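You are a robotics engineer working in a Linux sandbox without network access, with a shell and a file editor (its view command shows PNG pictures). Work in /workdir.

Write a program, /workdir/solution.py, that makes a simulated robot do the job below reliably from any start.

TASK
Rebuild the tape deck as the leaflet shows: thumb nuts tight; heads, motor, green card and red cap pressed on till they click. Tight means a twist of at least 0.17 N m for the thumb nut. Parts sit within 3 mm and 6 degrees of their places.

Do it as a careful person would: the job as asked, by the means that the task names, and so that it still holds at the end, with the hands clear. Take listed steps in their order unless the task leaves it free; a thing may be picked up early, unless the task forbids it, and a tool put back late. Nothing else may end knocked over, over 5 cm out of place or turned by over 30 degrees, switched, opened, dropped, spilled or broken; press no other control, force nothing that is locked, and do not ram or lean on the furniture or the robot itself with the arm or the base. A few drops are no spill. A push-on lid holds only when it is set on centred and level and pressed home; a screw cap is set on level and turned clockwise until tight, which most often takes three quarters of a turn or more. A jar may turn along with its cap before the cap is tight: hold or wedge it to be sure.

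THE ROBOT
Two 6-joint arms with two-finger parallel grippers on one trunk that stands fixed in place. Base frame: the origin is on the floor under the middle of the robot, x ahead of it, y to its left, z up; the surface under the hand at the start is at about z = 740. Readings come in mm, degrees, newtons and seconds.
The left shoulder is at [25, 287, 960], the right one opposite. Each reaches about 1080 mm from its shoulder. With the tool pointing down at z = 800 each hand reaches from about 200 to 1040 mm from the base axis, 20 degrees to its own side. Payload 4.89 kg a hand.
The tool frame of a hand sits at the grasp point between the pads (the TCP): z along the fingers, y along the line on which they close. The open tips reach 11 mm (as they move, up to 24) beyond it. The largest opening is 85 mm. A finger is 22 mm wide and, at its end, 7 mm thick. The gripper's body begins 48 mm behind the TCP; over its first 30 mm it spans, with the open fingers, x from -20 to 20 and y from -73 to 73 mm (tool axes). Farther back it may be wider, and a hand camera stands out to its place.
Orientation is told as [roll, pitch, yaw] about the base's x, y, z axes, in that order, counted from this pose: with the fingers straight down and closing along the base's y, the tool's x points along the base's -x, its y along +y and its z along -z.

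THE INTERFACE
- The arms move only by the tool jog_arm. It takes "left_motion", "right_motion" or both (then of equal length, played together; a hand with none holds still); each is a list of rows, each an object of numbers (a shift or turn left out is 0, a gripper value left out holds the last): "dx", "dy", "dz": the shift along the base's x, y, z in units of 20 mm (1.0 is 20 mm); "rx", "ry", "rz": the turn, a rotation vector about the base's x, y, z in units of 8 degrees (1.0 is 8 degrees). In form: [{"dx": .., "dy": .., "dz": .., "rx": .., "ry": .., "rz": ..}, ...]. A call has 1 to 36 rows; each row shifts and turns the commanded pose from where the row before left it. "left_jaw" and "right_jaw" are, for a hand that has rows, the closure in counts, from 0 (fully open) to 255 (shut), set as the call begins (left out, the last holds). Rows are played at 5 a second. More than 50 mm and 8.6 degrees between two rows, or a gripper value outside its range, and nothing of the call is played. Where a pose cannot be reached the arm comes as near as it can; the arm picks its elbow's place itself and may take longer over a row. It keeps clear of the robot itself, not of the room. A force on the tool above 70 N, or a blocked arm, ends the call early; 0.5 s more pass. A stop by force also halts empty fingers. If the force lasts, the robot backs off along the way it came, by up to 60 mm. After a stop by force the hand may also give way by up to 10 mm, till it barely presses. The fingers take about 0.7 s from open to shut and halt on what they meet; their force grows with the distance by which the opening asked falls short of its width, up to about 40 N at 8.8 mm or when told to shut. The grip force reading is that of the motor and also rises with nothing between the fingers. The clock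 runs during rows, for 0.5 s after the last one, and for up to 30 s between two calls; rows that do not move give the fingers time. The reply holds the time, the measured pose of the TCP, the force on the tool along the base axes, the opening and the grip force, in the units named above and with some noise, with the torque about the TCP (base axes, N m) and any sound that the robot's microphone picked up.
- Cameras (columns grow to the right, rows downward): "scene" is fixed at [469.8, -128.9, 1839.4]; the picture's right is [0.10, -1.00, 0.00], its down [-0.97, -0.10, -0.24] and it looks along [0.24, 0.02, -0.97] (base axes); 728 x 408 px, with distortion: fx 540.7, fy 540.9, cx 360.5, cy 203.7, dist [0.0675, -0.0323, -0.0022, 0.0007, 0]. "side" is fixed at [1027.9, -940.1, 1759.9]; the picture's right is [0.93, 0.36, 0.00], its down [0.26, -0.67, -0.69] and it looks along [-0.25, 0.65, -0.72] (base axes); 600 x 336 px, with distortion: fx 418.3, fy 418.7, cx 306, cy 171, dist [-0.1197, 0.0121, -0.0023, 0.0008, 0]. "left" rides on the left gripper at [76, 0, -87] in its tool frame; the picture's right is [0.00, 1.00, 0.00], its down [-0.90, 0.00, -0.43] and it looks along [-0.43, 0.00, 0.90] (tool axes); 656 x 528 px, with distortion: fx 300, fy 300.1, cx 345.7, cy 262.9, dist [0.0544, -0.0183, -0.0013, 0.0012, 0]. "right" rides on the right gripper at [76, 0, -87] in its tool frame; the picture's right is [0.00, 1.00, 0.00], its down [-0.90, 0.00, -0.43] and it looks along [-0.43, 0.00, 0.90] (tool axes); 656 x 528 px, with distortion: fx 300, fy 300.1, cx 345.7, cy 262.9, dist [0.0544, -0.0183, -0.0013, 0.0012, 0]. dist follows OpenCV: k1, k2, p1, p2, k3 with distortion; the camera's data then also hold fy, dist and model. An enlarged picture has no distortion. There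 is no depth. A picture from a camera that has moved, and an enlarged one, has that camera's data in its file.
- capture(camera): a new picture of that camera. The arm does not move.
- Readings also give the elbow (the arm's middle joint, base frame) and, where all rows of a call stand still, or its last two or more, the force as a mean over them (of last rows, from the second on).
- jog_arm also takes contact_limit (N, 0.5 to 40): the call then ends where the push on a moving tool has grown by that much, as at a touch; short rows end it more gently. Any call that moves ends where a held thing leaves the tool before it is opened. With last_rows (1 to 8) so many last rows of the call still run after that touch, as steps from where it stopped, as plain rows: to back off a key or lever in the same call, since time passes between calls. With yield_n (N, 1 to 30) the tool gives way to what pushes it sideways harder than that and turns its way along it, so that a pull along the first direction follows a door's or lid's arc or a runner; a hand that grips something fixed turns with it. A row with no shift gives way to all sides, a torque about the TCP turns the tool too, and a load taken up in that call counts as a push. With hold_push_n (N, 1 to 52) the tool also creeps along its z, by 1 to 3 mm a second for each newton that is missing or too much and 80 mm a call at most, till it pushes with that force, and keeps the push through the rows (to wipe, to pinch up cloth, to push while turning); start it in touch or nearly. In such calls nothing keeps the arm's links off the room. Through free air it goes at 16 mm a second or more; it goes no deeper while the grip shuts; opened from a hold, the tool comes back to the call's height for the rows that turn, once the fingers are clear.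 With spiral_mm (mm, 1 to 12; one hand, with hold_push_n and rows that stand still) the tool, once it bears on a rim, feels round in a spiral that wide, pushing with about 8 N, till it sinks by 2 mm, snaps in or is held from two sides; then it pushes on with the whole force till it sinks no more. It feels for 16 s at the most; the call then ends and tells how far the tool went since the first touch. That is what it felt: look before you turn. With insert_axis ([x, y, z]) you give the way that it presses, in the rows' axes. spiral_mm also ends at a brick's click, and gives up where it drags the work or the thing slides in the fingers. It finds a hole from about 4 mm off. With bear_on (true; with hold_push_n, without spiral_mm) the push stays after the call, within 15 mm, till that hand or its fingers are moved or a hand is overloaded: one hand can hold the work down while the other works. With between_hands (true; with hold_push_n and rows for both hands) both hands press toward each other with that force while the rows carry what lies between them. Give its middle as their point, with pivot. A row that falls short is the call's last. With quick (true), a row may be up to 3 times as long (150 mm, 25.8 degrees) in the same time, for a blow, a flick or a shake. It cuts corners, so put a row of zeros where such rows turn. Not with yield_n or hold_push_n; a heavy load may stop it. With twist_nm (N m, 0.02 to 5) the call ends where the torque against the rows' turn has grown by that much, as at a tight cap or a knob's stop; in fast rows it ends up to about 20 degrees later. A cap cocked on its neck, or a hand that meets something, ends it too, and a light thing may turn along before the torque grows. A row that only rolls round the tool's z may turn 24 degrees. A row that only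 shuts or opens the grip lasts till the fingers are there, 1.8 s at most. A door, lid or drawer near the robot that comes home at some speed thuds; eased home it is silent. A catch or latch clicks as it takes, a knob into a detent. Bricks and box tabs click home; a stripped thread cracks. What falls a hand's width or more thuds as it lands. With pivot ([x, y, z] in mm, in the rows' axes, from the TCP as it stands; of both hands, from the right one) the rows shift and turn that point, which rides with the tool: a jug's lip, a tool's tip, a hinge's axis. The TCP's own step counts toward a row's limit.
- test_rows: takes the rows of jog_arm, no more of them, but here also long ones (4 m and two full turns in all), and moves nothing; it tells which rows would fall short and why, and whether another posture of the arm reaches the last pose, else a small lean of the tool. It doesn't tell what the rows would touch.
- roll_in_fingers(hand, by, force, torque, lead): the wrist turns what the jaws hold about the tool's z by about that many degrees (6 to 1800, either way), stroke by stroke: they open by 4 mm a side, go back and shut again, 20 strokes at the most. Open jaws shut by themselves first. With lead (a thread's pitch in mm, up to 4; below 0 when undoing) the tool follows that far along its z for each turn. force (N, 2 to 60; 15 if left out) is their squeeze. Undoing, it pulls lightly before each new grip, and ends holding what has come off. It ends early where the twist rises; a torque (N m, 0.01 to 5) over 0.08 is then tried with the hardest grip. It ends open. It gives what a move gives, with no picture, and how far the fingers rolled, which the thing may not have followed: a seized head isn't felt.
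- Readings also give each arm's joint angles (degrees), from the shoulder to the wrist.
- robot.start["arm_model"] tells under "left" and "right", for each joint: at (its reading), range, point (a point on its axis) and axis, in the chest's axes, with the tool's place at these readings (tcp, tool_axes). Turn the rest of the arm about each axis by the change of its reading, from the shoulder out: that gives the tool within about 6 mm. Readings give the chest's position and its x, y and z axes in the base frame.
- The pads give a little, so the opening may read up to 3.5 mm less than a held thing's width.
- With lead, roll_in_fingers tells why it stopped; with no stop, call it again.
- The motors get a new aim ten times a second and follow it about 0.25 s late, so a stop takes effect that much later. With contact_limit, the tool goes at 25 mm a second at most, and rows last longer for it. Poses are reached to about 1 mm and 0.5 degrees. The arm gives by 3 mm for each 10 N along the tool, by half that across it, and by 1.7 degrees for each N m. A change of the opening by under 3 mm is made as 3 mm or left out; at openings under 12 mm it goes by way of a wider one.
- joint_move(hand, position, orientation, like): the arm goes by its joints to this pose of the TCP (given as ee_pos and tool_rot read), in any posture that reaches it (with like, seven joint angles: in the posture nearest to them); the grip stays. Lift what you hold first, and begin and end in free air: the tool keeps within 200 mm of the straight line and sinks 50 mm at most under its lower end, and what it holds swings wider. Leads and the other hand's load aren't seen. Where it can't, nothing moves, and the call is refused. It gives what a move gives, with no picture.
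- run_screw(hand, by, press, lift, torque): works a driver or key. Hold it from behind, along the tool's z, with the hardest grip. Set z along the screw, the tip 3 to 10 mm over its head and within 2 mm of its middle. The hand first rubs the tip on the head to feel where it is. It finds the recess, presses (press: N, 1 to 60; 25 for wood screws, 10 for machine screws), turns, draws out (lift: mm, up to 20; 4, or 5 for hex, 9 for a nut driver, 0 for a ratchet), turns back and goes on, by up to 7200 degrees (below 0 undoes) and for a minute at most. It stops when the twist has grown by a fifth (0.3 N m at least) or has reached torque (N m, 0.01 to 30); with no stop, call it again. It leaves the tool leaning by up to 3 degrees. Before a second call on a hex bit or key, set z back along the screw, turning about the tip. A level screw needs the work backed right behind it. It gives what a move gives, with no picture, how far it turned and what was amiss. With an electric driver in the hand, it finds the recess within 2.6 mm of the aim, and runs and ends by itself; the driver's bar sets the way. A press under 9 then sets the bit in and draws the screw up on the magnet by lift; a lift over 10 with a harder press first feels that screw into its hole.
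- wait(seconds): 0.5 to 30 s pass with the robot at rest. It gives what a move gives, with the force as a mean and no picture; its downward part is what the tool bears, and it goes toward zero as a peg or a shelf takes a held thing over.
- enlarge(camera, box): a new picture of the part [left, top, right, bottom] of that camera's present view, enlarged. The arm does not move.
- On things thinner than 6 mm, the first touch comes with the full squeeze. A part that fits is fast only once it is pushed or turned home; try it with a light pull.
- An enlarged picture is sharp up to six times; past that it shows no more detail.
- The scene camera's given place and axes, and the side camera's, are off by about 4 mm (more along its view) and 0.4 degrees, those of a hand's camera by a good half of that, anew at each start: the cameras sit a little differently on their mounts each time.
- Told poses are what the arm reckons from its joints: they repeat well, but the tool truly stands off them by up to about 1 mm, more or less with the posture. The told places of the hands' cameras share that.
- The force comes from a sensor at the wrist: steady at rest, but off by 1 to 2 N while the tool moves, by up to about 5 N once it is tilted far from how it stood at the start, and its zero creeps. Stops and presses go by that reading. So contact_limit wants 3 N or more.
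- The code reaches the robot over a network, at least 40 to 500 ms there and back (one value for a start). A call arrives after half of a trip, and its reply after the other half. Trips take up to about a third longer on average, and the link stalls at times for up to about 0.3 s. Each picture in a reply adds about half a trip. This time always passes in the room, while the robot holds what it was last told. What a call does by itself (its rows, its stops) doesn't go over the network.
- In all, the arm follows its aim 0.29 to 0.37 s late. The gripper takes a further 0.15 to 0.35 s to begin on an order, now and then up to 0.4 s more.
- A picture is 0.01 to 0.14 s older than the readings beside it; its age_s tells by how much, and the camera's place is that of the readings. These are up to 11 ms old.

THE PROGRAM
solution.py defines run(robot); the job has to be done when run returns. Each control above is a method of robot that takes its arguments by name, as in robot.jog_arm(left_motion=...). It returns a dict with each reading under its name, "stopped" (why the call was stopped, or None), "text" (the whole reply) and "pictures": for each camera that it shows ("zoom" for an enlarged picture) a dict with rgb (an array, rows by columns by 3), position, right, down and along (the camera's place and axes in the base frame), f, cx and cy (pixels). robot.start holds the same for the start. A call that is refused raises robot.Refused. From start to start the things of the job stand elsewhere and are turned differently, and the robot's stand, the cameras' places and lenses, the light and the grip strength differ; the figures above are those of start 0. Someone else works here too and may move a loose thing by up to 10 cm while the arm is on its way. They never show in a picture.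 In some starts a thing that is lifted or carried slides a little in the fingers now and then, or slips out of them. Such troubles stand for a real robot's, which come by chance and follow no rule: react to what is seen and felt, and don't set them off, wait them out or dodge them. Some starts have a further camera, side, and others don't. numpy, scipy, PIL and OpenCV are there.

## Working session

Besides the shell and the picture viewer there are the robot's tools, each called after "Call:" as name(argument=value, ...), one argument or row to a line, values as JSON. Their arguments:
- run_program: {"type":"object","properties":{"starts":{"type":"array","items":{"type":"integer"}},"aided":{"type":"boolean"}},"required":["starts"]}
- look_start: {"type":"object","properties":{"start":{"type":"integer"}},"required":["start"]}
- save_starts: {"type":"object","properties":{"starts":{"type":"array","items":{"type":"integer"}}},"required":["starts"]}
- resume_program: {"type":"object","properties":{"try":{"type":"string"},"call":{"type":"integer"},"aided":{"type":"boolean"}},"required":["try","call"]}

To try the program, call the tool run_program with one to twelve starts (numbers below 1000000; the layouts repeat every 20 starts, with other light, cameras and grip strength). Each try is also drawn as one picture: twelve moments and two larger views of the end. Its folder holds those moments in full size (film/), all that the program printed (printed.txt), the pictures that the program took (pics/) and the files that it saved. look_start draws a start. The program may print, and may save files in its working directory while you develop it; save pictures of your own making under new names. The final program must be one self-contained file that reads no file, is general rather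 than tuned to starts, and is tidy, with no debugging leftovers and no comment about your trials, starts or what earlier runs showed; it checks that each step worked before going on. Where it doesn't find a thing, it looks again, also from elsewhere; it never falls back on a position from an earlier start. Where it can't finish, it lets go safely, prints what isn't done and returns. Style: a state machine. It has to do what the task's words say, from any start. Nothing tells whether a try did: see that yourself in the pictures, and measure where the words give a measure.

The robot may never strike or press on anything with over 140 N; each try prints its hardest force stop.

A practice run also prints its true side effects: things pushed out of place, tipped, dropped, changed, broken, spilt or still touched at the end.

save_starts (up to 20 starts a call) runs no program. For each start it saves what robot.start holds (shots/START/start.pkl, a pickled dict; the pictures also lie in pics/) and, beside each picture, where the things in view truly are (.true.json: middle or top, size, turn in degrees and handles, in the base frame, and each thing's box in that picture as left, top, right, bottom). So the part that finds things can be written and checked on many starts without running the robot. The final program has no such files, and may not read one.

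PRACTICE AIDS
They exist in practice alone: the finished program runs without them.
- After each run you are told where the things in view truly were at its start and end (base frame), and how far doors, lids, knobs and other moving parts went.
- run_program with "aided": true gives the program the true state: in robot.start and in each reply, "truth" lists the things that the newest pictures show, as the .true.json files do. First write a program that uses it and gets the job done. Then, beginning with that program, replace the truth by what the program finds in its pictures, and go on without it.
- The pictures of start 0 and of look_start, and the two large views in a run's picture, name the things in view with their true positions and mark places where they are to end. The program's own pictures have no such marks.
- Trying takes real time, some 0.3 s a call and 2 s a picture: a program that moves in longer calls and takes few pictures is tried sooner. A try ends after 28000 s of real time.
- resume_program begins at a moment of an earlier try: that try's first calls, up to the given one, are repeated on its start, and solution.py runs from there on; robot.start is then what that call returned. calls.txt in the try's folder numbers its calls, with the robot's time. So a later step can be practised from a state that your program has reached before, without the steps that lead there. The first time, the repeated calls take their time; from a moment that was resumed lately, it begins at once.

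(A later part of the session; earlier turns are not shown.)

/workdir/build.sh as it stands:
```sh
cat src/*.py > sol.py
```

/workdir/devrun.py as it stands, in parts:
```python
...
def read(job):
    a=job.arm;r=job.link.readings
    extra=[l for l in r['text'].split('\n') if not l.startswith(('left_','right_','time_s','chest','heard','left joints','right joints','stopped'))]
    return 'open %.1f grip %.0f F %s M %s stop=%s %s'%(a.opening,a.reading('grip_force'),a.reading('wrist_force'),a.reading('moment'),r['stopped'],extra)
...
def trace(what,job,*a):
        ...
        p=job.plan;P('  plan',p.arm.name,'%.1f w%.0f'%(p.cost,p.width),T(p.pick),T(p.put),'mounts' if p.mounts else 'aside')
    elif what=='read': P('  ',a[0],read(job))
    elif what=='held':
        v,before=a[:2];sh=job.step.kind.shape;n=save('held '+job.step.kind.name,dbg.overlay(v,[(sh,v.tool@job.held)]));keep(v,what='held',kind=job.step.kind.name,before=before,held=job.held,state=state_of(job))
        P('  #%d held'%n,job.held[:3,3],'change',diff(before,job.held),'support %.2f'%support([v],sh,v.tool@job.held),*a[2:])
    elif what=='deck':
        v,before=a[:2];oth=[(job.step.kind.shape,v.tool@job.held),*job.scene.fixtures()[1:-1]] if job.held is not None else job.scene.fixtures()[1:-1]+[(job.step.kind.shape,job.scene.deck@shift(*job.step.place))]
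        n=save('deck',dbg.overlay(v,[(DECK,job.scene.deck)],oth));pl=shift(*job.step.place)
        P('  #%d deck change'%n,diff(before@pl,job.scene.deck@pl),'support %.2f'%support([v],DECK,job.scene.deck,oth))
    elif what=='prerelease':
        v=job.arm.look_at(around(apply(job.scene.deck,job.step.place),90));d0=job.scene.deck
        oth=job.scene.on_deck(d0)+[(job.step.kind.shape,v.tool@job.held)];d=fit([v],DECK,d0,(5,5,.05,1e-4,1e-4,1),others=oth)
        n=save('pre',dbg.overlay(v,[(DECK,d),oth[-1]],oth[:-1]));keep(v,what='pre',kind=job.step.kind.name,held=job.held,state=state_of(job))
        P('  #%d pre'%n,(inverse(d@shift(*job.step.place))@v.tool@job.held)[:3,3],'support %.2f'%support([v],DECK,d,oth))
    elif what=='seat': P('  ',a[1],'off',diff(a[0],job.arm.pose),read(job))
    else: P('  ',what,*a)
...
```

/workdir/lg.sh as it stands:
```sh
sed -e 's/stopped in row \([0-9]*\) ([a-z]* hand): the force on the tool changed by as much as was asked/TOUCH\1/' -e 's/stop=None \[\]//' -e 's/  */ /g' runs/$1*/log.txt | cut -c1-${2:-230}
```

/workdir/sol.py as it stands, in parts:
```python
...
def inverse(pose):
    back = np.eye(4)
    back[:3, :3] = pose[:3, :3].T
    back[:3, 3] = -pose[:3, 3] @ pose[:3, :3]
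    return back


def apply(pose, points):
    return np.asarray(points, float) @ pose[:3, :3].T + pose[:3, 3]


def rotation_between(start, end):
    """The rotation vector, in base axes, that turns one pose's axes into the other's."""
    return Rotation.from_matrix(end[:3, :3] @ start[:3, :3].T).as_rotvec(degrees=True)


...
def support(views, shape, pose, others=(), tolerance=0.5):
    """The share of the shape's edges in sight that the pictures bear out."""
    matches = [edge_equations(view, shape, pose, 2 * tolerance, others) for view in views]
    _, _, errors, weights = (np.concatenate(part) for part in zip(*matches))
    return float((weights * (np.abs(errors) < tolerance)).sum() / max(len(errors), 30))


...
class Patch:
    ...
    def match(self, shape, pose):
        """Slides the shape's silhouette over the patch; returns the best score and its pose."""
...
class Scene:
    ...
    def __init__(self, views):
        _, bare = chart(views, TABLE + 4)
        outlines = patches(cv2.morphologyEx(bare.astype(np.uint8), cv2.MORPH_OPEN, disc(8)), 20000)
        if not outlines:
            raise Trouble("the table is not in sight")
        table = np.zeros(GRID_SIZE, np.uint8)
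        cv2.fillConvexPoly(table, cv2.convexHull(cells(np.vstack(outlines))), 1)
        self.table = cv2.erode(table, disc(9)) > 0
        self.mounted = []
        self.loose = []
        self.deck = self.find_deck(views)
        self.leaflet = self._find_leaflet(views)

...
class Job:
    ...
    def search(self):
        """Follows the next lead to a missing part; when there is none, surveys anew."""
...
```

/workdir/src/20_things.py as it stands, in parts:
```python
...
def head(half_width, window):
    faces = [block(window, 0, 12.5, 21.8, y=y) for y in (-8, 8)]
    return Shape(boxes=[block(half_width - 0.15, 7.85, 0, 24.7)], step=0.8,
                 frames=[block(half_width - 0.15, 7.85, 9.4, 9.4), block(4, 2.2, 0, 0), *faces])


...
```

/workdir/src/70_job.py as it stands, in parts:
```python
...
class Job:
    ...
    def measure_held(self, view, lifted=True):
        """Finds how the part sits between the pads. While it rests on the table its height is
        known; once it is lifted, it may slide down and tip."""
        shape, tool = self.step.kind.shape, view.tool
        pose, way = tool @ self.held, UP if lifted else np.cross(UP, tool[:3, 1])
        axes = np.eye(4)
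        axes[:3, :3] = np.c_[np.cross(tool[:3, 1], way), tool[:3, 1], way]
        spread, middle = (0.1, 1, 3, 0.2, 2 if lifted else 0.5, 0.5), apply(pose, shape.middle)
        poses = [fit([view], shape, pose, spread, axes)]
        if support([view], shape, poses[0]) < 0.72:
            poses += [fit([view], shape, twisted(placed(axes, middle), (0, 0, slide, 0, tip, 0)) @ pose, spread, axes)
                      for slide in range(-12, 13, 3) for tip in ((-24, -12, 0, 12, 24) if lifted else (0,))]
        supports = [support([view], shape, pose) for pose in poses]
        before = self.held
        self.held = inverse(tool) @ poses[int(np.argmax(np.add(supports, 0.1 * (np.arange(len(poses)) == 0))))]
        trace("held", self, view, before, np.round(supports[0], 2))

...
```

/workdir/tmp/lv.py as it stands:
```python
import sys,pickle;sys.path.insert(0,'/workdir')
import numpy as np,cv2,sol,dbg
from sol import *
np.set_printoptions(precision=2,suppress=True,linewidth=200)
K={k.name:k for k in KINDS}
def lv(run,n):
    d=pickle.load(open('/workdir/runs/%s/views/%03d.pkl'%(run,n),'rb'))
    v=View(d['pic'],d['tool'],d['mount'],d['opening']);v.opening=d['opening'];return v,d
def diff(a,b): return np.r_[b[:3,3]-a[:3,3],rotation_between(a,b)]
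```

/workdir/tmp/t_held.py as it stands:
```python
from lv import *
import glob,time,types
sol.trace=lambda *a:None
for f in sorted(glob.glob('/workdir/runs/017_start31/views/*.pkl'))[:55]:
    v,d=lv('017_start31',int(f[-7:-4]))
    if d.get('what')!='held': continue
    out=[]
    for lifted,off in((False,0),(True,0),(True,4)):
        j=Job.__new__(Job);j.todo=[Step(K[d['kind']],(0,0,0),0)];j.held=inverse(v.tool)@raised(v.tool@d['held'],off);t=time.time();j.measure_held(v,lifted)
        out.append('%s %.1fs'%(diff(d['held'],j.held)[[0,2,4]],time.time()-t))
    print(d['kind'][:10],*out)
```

```bash
cd /workdir && python3 - <<'E'
p='src/70_job.py';s=open(p).read()
def rep(a,b):
    global s
    assert s.count(a)==1,(s.count(a),a)
    s=s.replace(a,b)
rep('''        supports = [support([view], shape, pose) for pose in poses]
        before = self.held
        self.held = inverse(tool) @ poses[int(np.argmax(np.add(supports, 0.1 * (np.arange(len(poses)) == 0))))]
''','''        supports = [support([view], shape, found) - np.linalg.norm(rotation_between(pose, found)) / 100
                    - np.linalg.norm(apply(found, shape.middle) - middle) / 50 for found in poses]
        before = self.held
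        self.held = inverse(tool) @ poses[int(np.argmax(supports))]
''')
rep("(0.1, 1, 3, 0.2, 2 if lifted else 0.5, 0.5)","(0.1, 1, 3, 0.2, 1 if lifted else 0.3, 0.5)")
open(p,'w').write(s)
p='src/20_things.py';s=open(p).read()
rep("12.5, 21.8, y=y) for y in (-8, 8)","11.2, 21.7, y=y) for y in (-8.1, 8.1)")
open(p,'w').write(s)
E
sh build.sh; cd tmp; python3 t_held.py | tail -13
```

```text
guide roll [-0.01 -0.   -0.02] 0.0s [-0.02  0.06 -0.09] 0.0s [-0.02  0.03 -0.11] 0.2s
audio head [-0.07 -0.07  0.01] 0.0s [-0.2   0.17  0.11] 0.0s [ 0.13 -0.18  0.17] 0.0s
audio head [ 0.29 -0.32  0.01] 0.0s [ 0.01  0.02 -0.05] 0.0s [ 0.1   0.13 -0.11] 0.3s
audio head [-0.02  0.01  0.03] 0.1s [0.02 0.05 0.14] 0.0s [ 0.03 -0.01  0.16] 0.0s
audio head [-0.07  0.    0.03] 0.0s [ 0.06 -0.23  0.29] 0.0s [ 0.07 -0.27  0.29] 0.0s
audio head [-0.06 -0.    0.05] 0.0s [ 0.06 -0.09  0.29] 0.0s [ 0.07 -0.13  0.3 ] 0.0s
audio head [-0.14  0.    0.02] 0.0s [ 0.03 -0.11  0.17] 0.0s [ 0.04 -0.25  0.17] 0.0s
audio head [-0.01  0.    0.02] 0.0s [0.02 0.04 0.13] 0.0s [ 0.03 -0.01  0.14] 0.0s
audio head [-0.03  0.01  0.02] 0.1s [0.01 0.06 0.13] 0.3s [-0.03  0.15 -0.04] 0.3s
audio head [ 0.   -0.    0.05] 0.0s [0.06 0.01 0.27] 0.0s [ 0.06 -0.03  0.24] 0.0s
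audio head [ 0.   -0.    0.04] 0.0s [0.04 0.03 0.21] 0.0s [ 0.05 -0.02  0.19] 0.0s
audio head [-0.01  0.    0.02] 0.0s [ 0.04 -0.02  0.18] 0.0s [ 0.04 -0.06  0.16] 0.0s
audio head [-0.03  0.01  0.01] 0.1s [0.01 0.03 0.08] 0.0s [-0.03  0.16 -0.07] 0.3s
```

Call:
run_program(
  starts=[40,41,42,43,44,46],
)

```text
start 40: the program ran to its end; ended at 1491 s after 562 calls; force stops 0; side effects: none; picture: runs/019_start40/film.png
truly, at the start (base frame, mm): deck chassis middle [757.0, -58.0, 779.0], turned 179.0 degrees; dull drum half middle [862.0, 433.0, 752.0], turned 102.0 degrees; shiny drum half middle [850.0, -237.0, 751.0], turned 84.0 degrees; large cam gear middle [673.0, 372.0, 749.0], turned 135.0 degrees; reel table middle [872.0, -374.0, 751.0], turned 6.0 degrees; reel table middle [963.0, 279.0, 751.0], turned -162.0 degrees; idler gear middle [557.0, -418.0, 748.0], turned 36.0 degrees; small gear middle [693.0, 141.0, 748.0], turned 155.0 degrees; guide roller middle [808.0, -362.0, 750.0], turned 68.0 degrees; guide roller middle [868.0, 131.0, 750.0], turned -119.0 degrees; pinch roller middle [611.0, -306.0, 751.0], turned 43.0 degrees; bridge bar middle [554.0, -32.0, 744.0], turned 81.0 degrees; roller cap middle [679.0, 79.0, 745.0], turned -112.0 degrees; loading motor middle [645.0, -201.0, 752.0], turned -21.0 degrees; erase head middle [613.0, 199.0, 747.0], turned 112.0 degrees; audio head middle [766.0, -332.0, 748.0], turned 16.0 degrees
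truly, at the end (base frame, mm): deck chassis middle [755.0, -59.0, 779.0], turned 178.0 degrees; dull drum half middle [784.0, -95.0, 782.0], turned -80.0 degrees; shiny drum half middle [784.0, -95.0, 795.0], turned 97.0 degrees; large cam gear middle [659.0, 3.0, 775.0], turned 103.0 degrees; reel table middle [823.0, -5.0, 777.0], turned -25.0 degrees; reel table middle [733.0, -2.0, 777.0], turned -149.0 degrees; idler gear middle [778.0, -3.0, 774.0], turned 79.0 degrees; small gear middle [651.0, -38.0, 774.0], turned -146.0 degrees; guide roller middle [731.0, -76.0, 779.0], turned 22.0 degrees; guide roller middle [839.0, -79.0, 779.0], turned -105.0 degrees; pinch roller middle [688.0, -76.0, 779.0], turned 117.0 degrees; bridge bar middle [753.0, -140.0, 804.0], turned 178.0 degrees; roller cap middle [688.0, -76.0, 796.0], turned -37.0 degrees; loading motor middle [644.0, -77.0, 783.0], turned 177.0 degrees; erase head middle [871.0, -58.0, 779.0], turned -2.0 degrees; audio head middle [719.0, -111.0, 779.0], turned 179.0 degrees
The tape deck is rebuilt.

start 41: the program ran to its end; ended at 2998 s after 1305 calls; force stops 0; side effects: none; picture: runs/019_start41/film.png
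truly, at the start (base frame, mm): deck chassis middle [809.0, -75.0, 779.0], turned -88.0 degrees; dull drum half middle [1089.0, 176.0, 752.0], turned 161.0 degrees; shiny drum half middle [859.0, -352.0, 751.0], turned -115.0 degrees; large cam gear middle [825.0, 154.0, 749.0], turned 150.0 degrees; reel table middle [624.0, -440.0, 751.0], turned 141.0 degrees; reel table middle [1005.0, 277.0, 751.0], turned 97.0 degrees; idler gear middle [579.0, -161.0, 748.0], turned 106.0 degrees; small gear middle [792.0, 356.0, 748.0], turned 33.0 degrees; guide roller middle [788.0, -271.0, 750.0], turned 153.0 degrees; guide roller middle [711.0, 267.0, 750.0], turned 77.0 degrees; pinch roller middle [658.0, -364.0, 751.0], turned 152.0 degrees; bridge bar middle [647.0, -13.0, 744.0], turned -98.0 degrees; roller cap middle [843.0, 262.0, 745.0], turned 63.0 degrees; loading motor middle [629.0, -234.0, 752.0], turned -58.0 degrees; erase head middle [803.0, 233.0, 747.0], turned -16.0 degrees; audio head middle [770.0, -385.0, 748.0], turned 32.0 degrees
truly, at the end (base frame, mm): deck chassis middle [807.0, -74.0, 779.0], turned -87.0 degrees; dull drum half middle [842.0, -43.0, 782.0], turned 178.0 degrees; shiny drum half middle [842.0, -42.0, 795.0], turned -112.0 degrees; large cam gear middle [753.0, -175.0, 775.0], turned 152.0 degrees; reel table middle [748.0, -11.0, 777.0], turned 159.0 degrees; reel table middle [751.0, -101.0, 777.0], turned 72.0 degrees; idler gear middle [750.0, -56.0, 774.0], turned 94.0 degrees; small gear middle [794.0, -179.0, 774.0], turned 36.0 degrees; guide roller middle [821.0, 10.0, 779.0], turned -129.0 degrees; guide roller middle [826.0, -98.0, 779.0], turned 155.0 degrees; pinch roller middle [830.0, -139.0, 779.0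], turned 125.0 degrees; bridge bar middle [889.0, -70.0, 804.0], turned -87.0 degrees; roller cap middle [830.0, -139.0, 796.0], turned 81.0 degrees; loading motor middle [834.0, -183.0, 783.0], turned 153.0 degrees; erase head middle [797.0, 41.0, 779.0], turned 93.0 degrees; audio head middle [862.0, -106.0, 779.0], turned 92.0 degrees
The tape deck is rebuilt.

start 42: the program ran to its end; ended at 948 s after 484 calls; force stops 0; side effects: none; picture: runs/019_start42/film.png
truly, at the start (base frame, mm): deck chassis middle [710.0, -42.0, 779.0], turned -91.0 degrees; dull drum half middle [890.0, 205.0, 752.0], turned -8.0 degrees; shiny drum half middle [580.0, -354.0, 751.0], turned 80.0 degrees; large cam gear middle [784.0, 361.0, 749.0], turned -18.0 degrees; reel table middle [842.0, -363.0, 751.0], turned -131.0 degrees; reel table middle [690.0, 243.0, 751.0], turned -133.0 degrees; idler gear middle [630.0, -266.0, 748.0], turned 97.0 degrees; small gear middle [574.0, 114.0, 748.0], turned 116.0 degrees; guide roller middle [568.0, -277.0, 750.0], turned 178.0 degrees; guide roller middle [625.0, 143.0, 750.0], turned -40.0 degrees; pinch roller middle [823.0, -520.0, 751.0], turned 75.0 degrees; bridge bar middle [492.0, -3.0, 744.0], turned -83.0 degrees; roller cap middle [701.0, 348.0, 745.0], turned -101.0 degrees; loading motor middle [666.0, -472.0, 752.0], turned -44.0 degrees; erase head middle [843.0, 34.0, 747.0], turned 169.0 degrees; audio head middle [486.0, -248.0, 748.0], turned -113.0 degrees
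truly, at the end (base frame, mm): deck chassis middle [707.0, -36.0, 779.0], turned -89.0 degrees; dull drum half middle [743.0, -6.0, 782.0], turned 79.0 degrees; shiny drum half middle [742.0, -6.0, 795.0], turned 96.0 degrees; large cam gear middle [784.0, 361.0, 749.0], turned -18.0 degrees; reel table middle [842.0, -363.0, 751.0], turned -131.0 degrees; reel table middle [690.0, 243.0, 751.0], turned -133.0 degrees; idler gear middle [630.0, -266.0, 748.0], turned 97.0 degrees; small gear middle [574.0, 114.0, 748.0], turned 116.0 degrees; guide roller middle [726.0, -60.0, 779.0], turned 148.0 degrees; guide roller middle [724.0, 48.0, 779.0], turned 36.0 degrees; pinch roller middle [728.0, -102.0, 779.0], turned 0.0 degrees; bridge bar middle [492.0, -3.0, 744.0], turned -83.0 degrees; roller cap middle [701.0, 348.0, 745.0], turned -101.0 degrees; loading motor middle [666.0, -472.0, 752.0], turned -44.0 degrees; erase head middle [843.0, 34.0, 747.0], turned 169.0 degrees; audio head middle [759.0, -96.0, 776.0], turned -86.0 degrees
Stopped, because there is no audio head that a hand can take.
Not mounted: audio head, erase head, red cap, green card, motor, black reel table, idler gear, white reel table, small gear, large cam gear, bridge bar, thumb nut, thumb nut

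start 43: the program ran to its end; ended at 1822 s after 589 calls; force stops 0; side effects: none; picture: runs/019_start43/film.png
truly, at the start (base frame, mm): deck chassis middle [800.0, 86.0, 779.0], turned -90.0 degrees; dull drum half middle [919.0, 325.0, 752.0], turned -85.0 degrees; shiny drum half middle [930.0, -111.0, 751.0], turned 160.0 degrees; large cam gear middle [652.0, 179.0, 749.0], turned -99.0 degrees; reel table middle [806.0, -346.0, 751.0], turned 159.0 degrees; reel table middle [705.0, 440.0, 751.0], turned -11.0 degrees; idler gear middle [856.0, -247.0, 748.0], turned 53.0 degrees; small gear middle [866.0, 393.0, 748.0], turned 19.0 degrees; guide roller middle [935.0, 113.0, 750.0], turned -94.0 degrees; guide roller middle [814.0, 446.0, 750.0], turned -180.0 degrees; pinch roller middle [801.0, -180.0, 751.0], turned -125.0 degrees; bridge bar middle [594.0, 92.0, 744.0], turned -91.0 degrees; roller cap middle [855.0, 270.0, 745.0], turned -157.0 degrees; loading motor middle [601.0, -73.0, 752.0], turned 36.0 degrees; erase head middle [750.0, 328.0, 747.0], turned 65.0 degrees; audio head middle [931.0, 63.0, 748.0], turned -139.0 degrees
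truly, at the end (base frame, mm): deck chassis middle [795.0, 86.0, 779.0], turned -89.0 degrees; dull drum half middle [831.0, 117.0, 782.0], turned 37.0 degrees; shiny drum half middle [830.0, 117.0, 795.0], turned 145.0 degrees; large cam gear middle [738.0, -12.0, 775.0], turned -98.0 degrees; reel table middle [738.0, 152.0, 777.0], turned 135.0 degrees; reel table middle [739.0, 62.0, 777.0], turned -25.0 degrees; idler gear middle [739.0, 107.0, 774.0], turned 129.0 degrees; small gear middle [779.0, -18.0, 774.0], turned -10.0 degrees; guide roller middle [812.0, 170.0, 779.0], turned -93.0 degrees; guide roller middle [814.0, 63.0, 779.0], turned 150.0 degrees; pinch roller middle [816.0, 21.0, 779.0], turned -123.0 degrees; bridge bar middle [877.0, 88.0, 804.0], turned 91.0 degrees; roller cap middle [816.0, 21.0, 796.0], turned -82.0 degrees; loading motor middle [818.0, -23.0, 783.0], turned -119.0 degrees; erase head middle [790.0, 202.0, 779.0], turned 91.0 degrees; audio head middle [849.0, 53.0, 778.0], turned -89.0 degrees
The tape deck is rebuilt.

start 44: the program ran to its end; ended at 1646 s after 567 calls; force stops 0; side effects: none; picture: runs/019_start44/film.png
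truly, at the start (base frame, mm): deck chassis middle [725.0, -44.0, 779.0], turned -86.0 degrees; dull drum half middle [1012.0, 240.0, 752.0], turned -17.0 degrees; shiny drum half middle [553.0, -340.0, 751.0], turned -13.0 degrees; large cam gear middle [821.0, 435.0, 749.0], turned 70.0 degrees; reel table middle [974.0, -367.0, 751.0], turned -70.0 degrees; reel table middle [775.0, 281.0, 751.0], turned 158.0 degrees; idler gear middle [887.0, -98.0, 748.0], turned -58.0 degrees; small gear middle [662.0, 354.0, 748.0], turned 134.0 degrees; guide roller middle [689.0, -227.0, 750.0], turned -89.0 degrees; guide roller middle [726.0, 226.0, 750.0], turned -103.0 degrees; pinch roller middle [608.0, -243.0, 751.0], turned -172.0 degrees; bridge bar middle [570.0, -31.0, 744.0], turned -86.0 degrees; roller cap middle [678.0, 172.0, 745.0], turned -109.0 degrees; loading motor middle [687.0, -446.0, 752.0], turned -108.0 degrees; erase head middle [614.0, 132.0, 747.0], turned -47.0 degrees; audio head middle [756.0, -241.0, 748.0], turned 47.0 degrees
truly, at the end (base frame, mm): deck chassis middle [724.0, -43.0, 779.0], turned -86.0 degrees; dull drum half middle [758.0, -10.0, 782.0], turned -27.0 degrees; shiny drum half middle [758.0, -10.0, 795.0], turned 7.0 degrees; large cam gear middle [673.0, -145.0, 775.0], turned 45.0 degrees; reel table middle [663.0, 19.0, 777.0], turned -51.0 degrees; reel table middle [670.0, -71.0, 777.0], turned 133.0 degrees; idler gear middle [666.0, -26.0, 774.0], turned 21.0 degrees; small gear middle [714.0, -148.0, 774.0], turned 108.0 degrees; guide roller middle [744.0, -65.0, 779.0], turned -40.0 degrees; guide roller middle [735.0, 42.0, 779.0], turned 171.0 degrees; pinch roller middle [749.0, -107.0, 779.0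], turned -138.0 degrees; bridge bar middle [805.0, -36.0, 804.0], turned -85.0 degrees; roller cap middle [749.0, -107.0, 796.0], turned -58.0 degrees; loading motor middle [754.0, -151.0, 783.0], turned -11.0 degrees; erase head middle [711.0, 73.0, 779.0], turned 94.0 degrees; audio head middle [780.0, -73.0, 780.0], turned 94.0 degrees
The tape deck is rebuilt.

start 46: the program ran to its end; ended at 10393 s after 5878 calls; force stops 0; side effects: none; picture: runs/019_start46/film.png
truly, at the start (base frame, mm): deck chassis middle [690.0, -16.0, 779.0], turned -90.0 degrees; dull drum half middle [788.0, 240.0, 752.0], turned 0.0 degrees; shiny drum half middle [823.0, -300.0, 751.0], turned -135.0 degrees; large cam gear middle [868.0, 288.0, 749.0], turned -106.0 degrees; reel table middle [820.0, -196.0, 751.0], turned 77.0 degrees; reel table middle [539.0, 160.0, 751.0], turned -1.0 degrees; idler gear middle [629.0, -350.0, 748.0], turned -149.0 degrees; small gear middle [828.0, 86.0, 748.0], turned 41.0 degrees; guide roller middle [672.0, -282.0, 750.0], turned -98.0 degrees; guide roller middle [750.0, 170.0, 750.0], turned 135.0 degrees; pinch roller middle [761.0, -200.0, 751.0], turned 69.0 degrees; bridge bar middle [511.0, -162.0, 744.0], turned -90.0 degrees; roller cap middle [492.0, 115.0, 745.0], turned 85.0 degrees; loading motor middle [805.0, -447.0, 752.0], turned -87.0 degrees; erase head middle [549.0, 269.0, 747.0], turned -112.0 degrees; audio head middle [900.0, -381.0, 748.0], turned 107.0 degrees
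truly, at the end (base frame, mm): deck chassis middle [691.0, -17.0, 779.0], turned -90.0 degrees; dull drum half middle [727.0, 13.0, 782.0], turned 121.0 degrees; shiny drum half middle [727.0, 14.0, 795.0], turned -104.0 degrees; large cam gear middle [634.0, -115.0, 775.0], turned -106.0 degrees; reel table middle [634.0, 49.0, 777.0], turned 33.0 degrees; reel table middle [634.0, -41.0, 777.0], turned -31.0 degrees; idler gear middle [634.0, 4.0, 774.0], turned -88.0 degrees; small gear middle [674.0, -121.0, 774.0], turned 26.0 degrees; guide roller middle [709.0, -41.0, 779.0], turned -23.0 degrees; guide roller middle [708.0, 67.0, 779.0], turned 105.0 degrees; pinch roller middle [711.0, -83.0, 779.0], turned 24.0 degrees; bridge bar middle [773.0, -17.0, 804.0], turned 90.0 degrees; roller cap middle [711.0, -83.0, 796.0], turned 99.0 degrees; loading motor middle [714.0, -127.0, 783.0], turned -135.0 degrees; erase head middle [686.0, 99.0, 779.0], turned -89.0 degrees; audio head middle [745.0, -51.0, 779.0], turned -89.0 degrees
The tape deck is rebuilt.
```

```bash
cd /workdir && cat > an.py <<'E'
"""anomalies of runs: python3 an.py 019 [maxlines]"""
import sys,re,glob
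mx=int(sys.argv[2]) if len(sys.argv)>2 else 40
num=lambda s:[float(x) for x in re.findall(r'-?\d+\.\d*',s)]
for f in sorted(glob.glob('/workdir/runs/%s*/log.txt'%sys.argv[1])):
    L=open(f).read().split('\n');out=[];st=k='';sp=[];snaps=0;nips=[]
    for l in L:
        l=re.sub(' +',' ',l)
        m=re.match(r'== (\w+) \[(.*)\] call (\d+)',l)
        if m:
            st,k,c=m.groups();k=k[:10]
            if st in('search','find_deck','give_up','push','retake','rescue') or st=='survey' and c!='0': out.append('%s %s @%s'%(st,k,c))
            continue
        tag='%s/%s @%s:'%(st,k,c) if st else ''
        if 'SOUND' in l:
            if 'snap' in l: snaps+=1
            else: out.append(tag+l)
        elif re.search('TROUBLE|DOUBT|NOCLICK|LOOSE|Traceback|Error|NOTE',l): out.append(tag+l.split(' F [')[0][:150])
        elif ' held [' in l:
            d=num(l.split('change')[1]);
            if max(map(abs,d[:3]))>1.5 or max(map(abs,d[3:6]))>2 or d[6]<0.55: out.append(tag+l[:130])
        elif 'deck change' in l:
            d=num(l.split('change')[1])
            if max(map(abs,d[:2]))>2.5 or d[6]<0.62: out.append(tag+l[:100])
        elif ' pre [' in l:
            d=num(l.split('pre')[1])
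            if max(map(abs,d[:2]))>1.5 or d[3]<0.55: out.append(tag+l[:100])
        elif l.startswith(' spiral'): sp.append(k[:5])
        elif l.startswith(' nipped'): nips.append('T' if 'stopped in' in l else '-')
    print('#####',f.split('/')[-2],L[0][5:],L[-2][:60],'snaps',snaps,'nips',''.join(nips),'spirals',' '.join(sp)[:100],'lines',len(out))
    print('\n'.join('  '+o for o in out[:mx]))
E
python3 an.py 019 22
```

```text
##### 019_start40 13:01:08 END real=1785 wall=13:30:53 mem=434 snaps 5 nips TTT spirals guide erase green bridg lines 23
  aim/dull drum  @62: #13 held [-0.2 -0.25 41.77] change [-0.01 -0. 2.77 -0.01 -0.08 -0.01] support 0.93 0.88
  pick/audio head @183: SOUND 189 ['heard: thud']
  pick/audio head @183: TROUBLE the right arm was stopped in row 6 (right hand): the held thing left the tool; the commanded pose is now the measured one open 0.0 grip 32
  search audio head @191
  pick/erase head @227: #70 held [-7.14 -0.09 34.03] change [-2.33 -0.03 2.3 0. -0.01 -0. ] support 0.95 0.89
  aim/red cap @267: #81 held [-0.46 0.25 25.87] change [ -1.06 0.1 -0.13 0. -12.03 0.01] support 0.74 0.54
  pick/green card @295: #90 held [-13.43 -0.07 29.56] change [-3.16 0.59 1.79 -0. -0.08 0.01] support 0.82 0.57
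  pick/black reel @363: #110 held [ 1.22 -0.07 32.08] change [-0.3 0.18 0.05 0.01 0. -0. ] support 0.43 0.43
  set_aside/black reel @369: #111 held [ 1.21 -0.01 32.07] change [-0.01 0.06 -0.01 0.01 -0.03 -0. ] support 0.39 0.39
  pick/black reel @377: #113 held [-0.53 -0.02 30.2 ] change [-0.01 -0.75 0. 0. 0. 0. ] support 0.40 0.38
  aim/black reel @383: #114 held [-0.54 0.07 30.33] change [-0.01 0.09 0.13 0.01 -0.08 0. ] support 0.36 0.36
  pick/idler gear @396: #120 held [ 0.68 0.22 29.91] change [ 0.24 1.1 0. -0. -0. -0. ] support 0.54 0.52
  aim/idler gear @402: #121 held [ 0.63 0.17 30.44] change [-0.05 -0.04 0.53 -0. -0.28 -0. ] support 0.54 0.53
  pick/white reel @414: #127 held [ 0.39 0.23 30.5 ] change [ 0.07 0.07 -0. 0.01 -0.02 0. ] support 0.51 0.51
  aim/white reel @420: #128 held [ 0.38 0.27 30.46] change [-0.01 0.04 -0.04 0. -0.08 0. ] support 0.46 0.46
  pick/small gear @432: #134 held [ 0.26 0.07 29.7 ] change [ 0.3 0.68 0.01 0.02 -0.01 0. ] support 0.42 0.41
  aim/small gear @438: #135 held [ 0.25 -0.05 30.06] change [-0.01 -0.12 0.35 -0. 0.01 -0. ] support 0.39 0.36
  pick/large cam  @449: #141 held [-0.11 -0.1 30.31] change [-0.28 0.03 0.01 -0.01 -0.03 -0. ] support 0.51 0.5
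  aim/bridge bar @472: #149 held [-25.58 -0.43 22.74] change [ 0.02 0.01 -1.86 0. 0.42 -0.01] support 0.90 0.86
  release/bridge bar @479: #151 pre [ 1.58 -0.17 1.92] support 0.59
  check/bridge bar @482: DOUBT 3.172319000071184
  aim/thumb nut @530: TROUBLE the right arm was stopped in row 9 (right hand): the held thing left the tool; the commanded pose is now the measured one open 0.0 grip 32
##### 019_start41 13:01:08 END real=2935 wall=13:50:04 mem=434 snaps 5 nips TTT spirals audio erase green green lines 14
  pick/green card @1017: #243 held [-1.95 0.41 29.62] change [ 1.84 -0.22 -2.17 0. 0.09 -0. ] support 0.73 0.64
  set_aside/green card @1023: #244 held [-4.12 0.36 31.23] change [-2.17 -0.06 1.62 0.05 -1.42 -0.06] support 0.94 0.87
  pick/black reel @1088: #263 held [ 6.68 0.39 32.57] change [-0.58 0.13 0.2 -0.01 0. 0. ] support 0.49 0.47
  set_aside/black reel @1094: #264 held [ 6.7 0.32 32.61] change [ 0.02 -0.07 0.04 0. 0. -0. ] support 0.45 0.45
  pick/black reel @1102: #266 held [-0.12 0.38 30.8 ] change [ 0.05 0.01 0. -0. 0. 0. ] support 0.45 0.45
  aim/black reel @1108: #267 held [-0.15 0.52 30.99] change [-0.02 0.14 0.19 0.01 -0.14 0. ] support 0.41 0.41
  pick/white reel @1138: #280 held [-0.05 0.3 29.89] change [-0.17 -0.21 -0.01 0. -0.02 0. ] support 0.54 0.54
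  aim/white reel @1144: #281 held [-0.04 0.38 30.08] change [0.01 0.08 0.19 0. 0.01 0. ] support 0.50 0.49
  set_aside/small gear @1163: #288 held [-0.85 0.33 30.25] change [-0.02 -0.03 0.15 0. -0.12 -0. ] support 0.51 0.51
  pick/small gear @1172: #290 held [-0.42 0.06 29.7 ] change [-0.11 0.66 0. 0.02 -0.01 -0. ] support 0.51 0.5
  aim/small gear @1178: #291 held [-0.41 -0.19 29.34] change [ 0.01 -0.25 -0.35 -0. 0.04 0. ] support 0.52 0.5
  pick/large cam  @1191: #297 held [ 0.04 0.34 30.2 ] change [-0.18 -0.02 0. 0.05 -0.02 0. ] support 0.54 0.53
  set_aside/large cam  @1197: #298 held [-0.01 0.25 30.46] change [-0.05 -0.09 0.26 -0. -0.25 -0. ] support 0.52 0.51
  pick/large cam  @1206: #300 held [ 0.32 0.16 30. ] change [-0.14 0.08 -0. -0.01 -0.04 -0. ] support 0.54 0.54
##### 019_start42 13:01:23 END real=875 wall=13:15:58 mem=434 snaps 0 nips T spirals dull  pinch audio audio audio audio lines 36
  release/dull drum  @68: #15 pre [-6.02 -5.61 1.89] support 0.17
  check/dull drum  @71: #16 deck change [-5.52 6.46 0.01 0. -0. 1.58] support 0.93
  pick/shiny drum @75: TROUBLE the fingers missed the shiny drum half open 0.0 grip 28
  search shiny drum @81
  pick/audio head @179: #56 held [-7.47 -0.08 32.77] change [-2.3 -0.29 2.21 0. -0.04 -0. ] support 0.88 0.81
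  lower/audio head @201: TROUBLE the audio head does not go on open 22.0 grip 40
  aim/audio head @208: #62 held [-0.49 4.37 33.58] change [ 0. 3.77 0.21 -0.08 0.01 0.03] support 0.39 0.38
  release/audio head @217: #64 pre [23.28 -2.38 -0.24] support 0.88
  check/audio head @220: NOCLICK
  push audio head @221
  push/audio head @221: TROUBLE the audio head does not click open 84.4 grip 0
  survey audio head @228
  search audio head @259
  search/audio head @259: TROUBLE there is no audio head that a hand can take open 84.4 grip 0
  survey audio head @259
  search audio head @291
  search/audio head @291: TROUBLE there is no audio head that a hand can take open 84.4 grip 0
  survey audio head @291
  search audio head @323
  search/audio head @323: TROUBLE there is no audio head that a hand can take open 84.4 grip 0
  survey audio head @323
  search audio head @355
##### 019_start43 13:01:08 END real=2027 wall=13:34:55 mem=434 snaps 5 nips -TTT spirals shiny pinch audio audio erase erase lines 22
  release/shiny drum @100: #25 pre [-0.17 -3.95 -0.15] support 0.28
  check/shiny drum @103: #26 deck change [-4.25 0.06 0.01 0. -0. 0.33] support 0.97
  set_aside/audio head @207: TROUBLE the left arm was stopped in row 5 (left hand): the held thing left the tool; the commanded pose is now the measured one open 0.0 grip 27
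  search audio head @212
  search audio head @214
  search/audio head @214: TROUBLE there is no audio head that a hand can take open 84.8 grip 0
  survey audio head @214
  pick/green card @334: #91 held [ 4.7 0.05 33.25] change [ 1.26 0.33 1.53 -0. -0.01 -0.02] support 0.66 0.5
  aim/motor @388: #105 held [-0.92 -1.22 35.59] change [-0.01 -0.88 2.78 -0.02 -0.02 -0. ] support 0.73 0.66
  pick/black reel @402: #111 held [-0.18 0.1 30.3 ] change [-0.24 0.13 -0.01 -0.01 -0.01 -0. ] support 0.38 0.37
  aim/black reel @408: #112 held [-0.19 0.07 30.3 ] change [-0. -0.03 0. -0. -0.06 -0. ] support 0.35 0.34
  pick/idler gear @420: #118 held [-0.67 -0.3 30.5 ] change [-0.47 -0.58 -0. -0.01 -0.01 -0. ] support 0.52 0.5
  aim/idler gear @426: #119 held [-0.69 -0.52 30.68] change [-0.02 -0.23 0.18 -0.01 -0.15 -0. ] support 0.53 0.52
  pick/white reel @438: #125 held [-0.36 -0.26 30.39] change [-0.42 -0.6 -0.01 0.01 -0.01 -0. ] support 0.52 0.51
  aim/white reel @444: SOUND 445 ['heard: thud']
  aim/white reel @444: TROUBLE the right arm was stopped in row 10 (right hand): the held thing left the tool; the commanded pose is now the measured one open 0.0 grip 27
  search white reel @447
  pick/white reel @451: #128 held [-0.3 -0.3 30.6] change [-0.15 0.14 -0. -0.01 -0.01 0. ] support 0.49 0.49
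  aim/white reel @457: #129 held [-0.31 -0.35 30.59] change [-0.01 -0.06 -0.01 -0.01 -0.05 -0. ] support 0.40 0.4
  aim/small gear @475: #136 held [-0.53 0.15 29.6 ] change [-0.01 -0.01 0.2 0. -0.04 0. ] support 0.51 0.5
  pick/large cam  @487: #142 held [-0.11 0.12 30.4 ] change [ 0.06 -0.28 0. 0.03 -0.03 0. ] support 0.54 0.54
  aim/large cam  @493: #143 held [-0.12 -0.06 30.85] change [-0. -0.17 0.44 -0.01 -0.06 -0. ] support 0.48 0.47
##### 019_start44 13:01:08 END real=2109 wall=13:36:18 mem=434 snaps 5 nips TT--T spirals audio audio audio audio audio audio audio audio audio audio erase green green lines 17
  lower/audio head @205: TROUBLE the audio head does not go on open 21.9 grip 32
  lower/audio head @214: TROUBLE the audio head does not go on open 21.9 grip 32
  lower/audio head @223: TROUBLE the audio head does not go on open 21.9 grip 32
  lower/audio head @246: TROUBLE the audio head does not go on open 21.9 grip 32
  aim/audio head @253: #72 held [-0.49 -2.03 33.77] change [ 0.02 -1.79 0.09 0. 0.09 -0.05] support 0.56 0.55
  pick/green card @322: #95 held [ 5.05 0.18 34.05] change [ 1.69 -0.21 2. -0.01 -0.01 -0.01] support 0.68 0.43
  pick/motor @359: #105 held [-12.68 0.18 31.88] change [-2.5 -0.11 2.47 -0. 0. -0. ] support 0.88 0.8
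  pick/black reel @394: #115 held [-0.04 0.16 30.4 ] change [-0.25 -0.25 0. 0.01 -0. -0. ] support 0.43 0.43
  aim/black reel @400: #116 held [-0.07 0.07 30.47] change [-0.03 -0.09 0.07 -0. -0.17 -0. ] support 0.38 0.38
  aim/idler gear @419: #123 held [-0.56 -0.06 30.29] change [-0.01 -0.13 0.19 -0.01 -0.05 -0. ] support 0.54 0.54
  pick/white reel @429: #129 held [ 1.53 0.01 32.03] change [-0.03 0.26 0.01 0.01 -0.02 -0. ] support 0.53 0.52
  set_aside/white reel @435: #130 held [ 1.54 0.02 32.14] change [ 0.02 0.01 0.11 0. 0.04 -0. ] support 0.47 0.46
  aim/white reel @449: #133 held [-0.38 -0.11 29.69] change [-0.01 -0.18 0.09 -0.01 -0.04 -0. ] support 0.47 0.47
  pick/small gear @462: #139 held [ 0.02 0.16 29.6 ] change [ 0.05 0.07 0. 0.01 -0.02 -0. ] support 0.40 0.4
  aim/small gear @468: #140 held [ 0.01 0.52 29.82] change [-0.02 0.36 0.21 0. -0.11 0. ] support 0.46 0.46
  pick/large cam  @479: #146 held [ 0.28 0.11 29.81] change [-0.25 0.28 0.01 -0.01 -0.02 -0. ] support 0.53 0.52
  aim/large cam  @485: #147 held [ 0.25 0.07 30.45] change [-0.02 -0.03 0.64 -0.01 -0.16 -0. ] support 0.54 0.52
##### 019_start46 13:01:23 END real=9000 wall=15:31:22 mem=434 snaps 5 nips -TTT spirals audio audio erase green green large lines 152
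  pick/audio head @270: #75 held [10.62 0.06 16.92] change [-2.1 -0.48 0.01 -0.02 0.02 0. ] support 0.74 0.6
  pick/audio head @284: #78 held [10.54 -0.05 16.68] change [-2.13 0.16 0. 0.01 -0. -0. ] support 0.72 0.31
  pick/audio head @312: #84 held [10.36 0.03 16.54] change [-2.28 -0.12 0.01 -0. -0. -0. ] support 0.81 0.33
  pick/audio head @452: #114 held [10.57 0.26 17.05] change [-2.41 -0.11 0. -0.01 0.02 0. ] support 0.82 0.36
  pick/audio head @494: #123 held [10.82 0.23 17.34] change [-1.95 0.18 0.01 -0.02 0. 0.01] support 0.77 0.67
  pick/audio head @536: #132 held [ 9.91 0.08 17.38] change [-2.46 0.09 0.02 -0. 0.04 0. ] support 0.76 0.31
  pick/audio head @732: #174 held [11.21 0.06 17.38] change [-1.93 -0.05 0.01 -0. -0.01 0. ] support 0.76 0.32
  pick/audio head @774: #183 held [10.13 0.46 17.02] change [-2.47 0.47 0.01 0.02 0.02 -0. ] support 0.78 0.43
  pick/audio head @858: #201 held [ 9.49 -0.04 16.96] change [-2.53 -0.21 0.01 0. 0.01 -0. ] support 0.84 0.32
  pick/audio head @900: #210 held [10.22 -0.15 16.16] change [-2.33 0.22 0.01 0.01 0. -0. ] support 0.78 0.34
  pick/audio head @928: #216 held [ 9.87 0.15 17.39] change [-2.3 0.52 -0. 0.01 0.02 0. ] support 0.78 0.33
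  pick/audio head @998: #231 held [10.39 0.39 17.3 ] change [-1.64 0.25 0.01 0.02 0. 0. ] support 0.78 0.75
  pick/audio head @1012: #234 held [ 9.88 0.22 16.66] change [-2.4 -0.14 -0.01 -0.01 0.06 0. ] support 0.73 0.35
  pick/audio head @1082: #249 held [10.15 0.05 16.97] change [-2.31 0.28 -0.01 0.01 0.05 -0. ] support 0.78 0.3
  pick/audio head @1110: #255 held [ 9.91 0.04 18.48] change [-2.47 0.01 0. 0. 0. -0. ] support 0.84 0.35
  pick/audio head @1208: #276 held [10.41 0.16 16.42] change [-2.33 -0.11 0.01 -0.01 0.03 0. ] support 0.75 0.35
  pick/audio head @1236: #282 held [10.34 0.06 17.24] change [-2.25 -0.06 0.01 -0.01 0.01 0. ] support 0.84 0.31
  pick/audio head @1250: #285 held [10.38 -0. 17.03] change [-2.33 0.08 0. 0. 0.04 -0. ] support 0.74 0.34
  pick/audio head @1292: #294 held [ 9.74 -0.13 17.1 ] change [-2.6 0.02 0.02 0.02 0.02 -0. ] support 0.78 0.38
  pick/audio head @1306: #297 held [10.1 0. 16.51] change [-2.42 -0.11 -0. -0.01 -0.01 0. ] support 0.80 0.32
  pick/audio head @1320: #300 held [10.81 -0.07 17.47] change [-1.56 0.4 0. 0.01 -0. -0. ] support 0.80 0.77
  pick/audio head @1348: #306 held [11.17 -0.1 17.14] change [-2.03 -0.62 0.01 -0.03 0. 0. ] support 0.73 0.4
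```

```bash
cd /workdir && for s in 41 46; do grep -A1 '== pick' runs/019_start$s/log.txt | grep -v '^--' | paste - - | sed -e 's/== pick//; s/t=[0-9]* real=[0-9]*//; s/  */ /g' | awk '{k=$1 $2; c[k]++; if (c[k]<=5) print}' | grep -v -E 'mounts' | cut -c1-130; grep '== pick' runs/019_start$s/log.txt | cut -d']' -f1 | uniq -c | awk '$1>2'; done; sh lg.sh 019_start46 150 | grep -A28 'approach \[audio head\] call 1[0-9][0-9] ' | head -50
```

```text
 [dull drum half] call 56 	 plan left 9.0 w23 (1081,178,780 y-15 l-40) (616,277,780 y-15 l-40) aside
 [guide roller] call 166 	 plan left 1.6 w13 (711,267,769 y0 l-0) (650,275,769 y0 l-0) aside
 [audio head] call 199 	 plan right 5.6 w22 (777,-396,766 y-58 l45) (782,-300,766 y-0 l-45) aside
 [erase head] call 235 	 plan left 2.0 w16 (803,233,765 y-15 l-0) (775,250,765 y-15 l-0) aside
 [erase head] call 249 	 plan left 1.0 w16 (775,250,765 y-15 l-0) (775,250,765 y-15 l-0) aside
 [erase head] call 263 	 plan left 1.0 w16 (775,250,765 y-15 l-0) (775,250,765 y-15 l-0) aside
 [erase head] call 277 	 plan left 1.0 w16 (775,250,765 y-14 l-0) (775,250,765 y-14 l-0) aside
 [erase head] call 291 	 plan left 1.0 w16 (776,250,765 y-13 l-0) (775,250,765 y-13 l-0) aside
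 [red cap] call 983 	 plan left 2.2 w13 (843,262,765 y-0 l-0) (650,275,765 y0 l-0) aside
 [green card] call 1017 	 plan left 6.0 w40 (678,192,764 y3 l-50) (694,200,765 y-0 l45) aside
 [motor] call 1054 	 plan right 5.4 w24 (635,-244,765 y-58 l45) (637,-225,768 y-0 l-45) aside
 [black reel table] call 1088 	 plan left 2.5 w17 (1001,277,773 y0 l-20) (921,175,773 y-0 l-20) aside
 [small gear] call 1157 	 plan left 2.0 w13 (792,357,770 y0 l-0) (700,225,770 y-0 l-0) aside
 [large cam gear] call 1191 	 plan left 1.9 w16 (825,154,770 y0 l-0) (675,200,770 y0 l-0) aside
 [thumb nut] call 1267 	 plan right 2.0 w25 (984,-481,768 y-15 l-20) (921,-299,768 y-15 l-20) aside
      3 == pick [guide roller
     53 == pick [erase head
      3 == pick [thumb nut
 [audio head] call 172 	 plan right 1.4 w22 (899,-382,765 y17 l0) (825,-300,765 y-13 l0) aside
 [audio head] call 186 	 plan right 1.0 w22 (824,-299,765 y-13 l0) (825,-300,765 y-13 l0) aside
 [audio head] call 200 	 plan right 1.0 w22 (825,-300,765 y-13 l-0) (825,-300,765 y-13 l-0) aside
 [audio head] call 214 	 plan right 1.0 w22 (825,-299,765 y-13 l-0) (825,-300,765 y-13 l-0) aside
 [audio head] call 228 	 plan right 1.0 w22 (826,-300,765 y-12 l-0) (825,-300,765 y-12 l-0) aside
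 [erase head] call 5555 	 plan right 5.6 w16 (545,257,766 y69 l-45) (541,241,766 y-30 l45) aside
 [green card] call 5609 	 plan left 5.7 w40 (699,251,764 y19 l50) (681,225,765 y-0 l-45) aside
 [motor] call 5643 	 plan right 5.8 w24 (806,-459,765 y-87 l45) (712,-225,768 y-0 l-45) aside
    384 == pick [audio head
== approach [audio head] call 170 t=478 real=434
 #53 [('audio hea_', 0.8)]
== pick [audio head] call 172 t=482 real=437
 plan right 1.4 w22 (899,-382,765 y17 l0) (825,-300,765 y-13 l0) aside
 gripped open 21.9 grip 43 F [0.3, 0.3, 0.7] M [-0.04, 0.05, 0.02] 
 #54 held [12.43 0.01 16.66] change [-0.02 0.17 0.01 -0.01 0. 0.01] support 0.74 0.74
 lifted open 21.9 grip 43 F [0.3, 0.2, 0.0] M [-0.03, 0.06, -0.01] 
== set_aside [audio head] call 178 t=492 real=442
 #55 held [12.41 0.03 16.02] change [-0.02 0.02 -0.63 -0. 0.65 0.02] support 0.82 0.8
 put open 21.9 grip 43 F [-0.4, 0.5, 1.3] M [-0.08, -0.03, 0.01] stop=TOUCH6; the commanded pose now lies on the row's line, as far along as the tool 
== choose [audio head] call 184 t=502 real=450
== approach [audio head] call 184 t=502 real=451
 #56 [('audio hea_', 0.62)]
== pick [audio head] call 186 t=505 real=454
 plan right 1.0 w22 (824,-299,765 y-13 l0) (825,-300,765 y-13 l0) aside
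 gripped open 21.9 grip 43 F [0.1, 0.1, 0.4] M [0.0, 0.01, 0.02] 
 #57 held [11.51 -0.04 17.61] change [-1.29 0.13 0.01 0.01 0.01 -0. ] support 0.78 0.76
 lifted open 21.9 grip 43 F [-0.2, -0.2, -0.1] M [0.04, -0.03, 0.01] 
== set_aside [audio head] call 192 t=517 real=460
 #58 held [11.49 0.07 17.15] change [-0.02 0.11 -0.47 -0. 0.66 0.01] support 0.81 0.8
 put open 21.9 grip 43 F [0.7, -0.4, 1.2] M [0.07, 0.14, 0.03] stop=TOUCH6; the commanded pose now lies on the row's line, as far along as the tool go
== choose [audio head] call 198 t=526 real=467
== approach [audio head] call 198 t=526 real=468
 #59 [('audio hea_', 0.77)]
== pick [audio head] call 200 t=529 real=472
 plan right 1.0 w22 (825,-300,765 y-13 l-0) (825,-300,765 y-13 l-0) aside
 gripped open 21.9 grip 43 F [0.1, 0.1, 1.1] M [-0.03, 0.04, 0.01] 
 #60 held [12.43 0.07 16.74] change [-0.21 -0.37 -0.01 -0. 0.06 -0. ] support 0.81 0.81
 lifted open 21.9 grip 42 F [0.3, -0.1, 0.2] M [0.01, 0.06, 0.0] 
== set_aside [audio head] call 206 t=540 real=478
 #61 held [12.42 0.04 16.8 ] change [-0.01 -0.03 0.06 -0. 0.53 0.02] support 0.86 0.85
 put open 21.9 grip 43 F [-0.1, -0.2, 1.6] M [0.07, -0.03, 0.02] stop=TOUCH6; the commanded pose now lies on the row's line, as far along as the tool 
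== choose [audio head] call 212 t=549 real=484
== approach [audio head] call 212 t=549 real=486
 #62 [('audio hea_', 0.8)]
== pick [audio head] call 214 t=552 real=489
 plan right 1.0 w22 (825,-299,765 y-13 l-0) (825,-300,765 y-13 l-0) aside
 gripped open 21.9 grip 43 F [0.2, -0.3, 0.8] M [0.09, 0.05, 0.03] 
 #63 held [12.06 0.07 16.66] change [-0.03 0.18 0.01 -0. 0.01 0. ] support 0.77 0.77
 lifted open 21.9 grip 43 F [0.3, 0.0, -0.1] M [-0.01, 0.05, 0.0] 
== set_aside [audio head] call 220 t=564 real=495
 #64 held [12.04 0.15 16.42] change [-0.02 0.08 -0.24 0.01 0.63 -0.04] support 0.80 0.79
 put open 21.9 grip 42 F [-0.1, 0.3, 1.1] M [-0.04, 0.0, 0.02] stop=TOUCH6; the commanded pose now lies on the row's line, as far along as the tool go
== choose [audio head] call 226 t=572 real=501
== approach [audio head] call 226 t=572 real=502
 #65 [('audio hea_', 0.8)]
== pick [audio head] call 228 t=575 real=505
 plan right 1.0 w22 (826,-300,765 y-12 l-0) (825,-300,765 y-12 l-0) aside
 gripped open 21.9 grip 43 F [0.1, 0.1, 1.1] M [0.03, 0.02, 0.05] 
 #66 held [12.62 0.06 16.9 ] change [ 0.36 -0.05 0.01 0.01 0.01 -0. ] support 0.81 0.81
```

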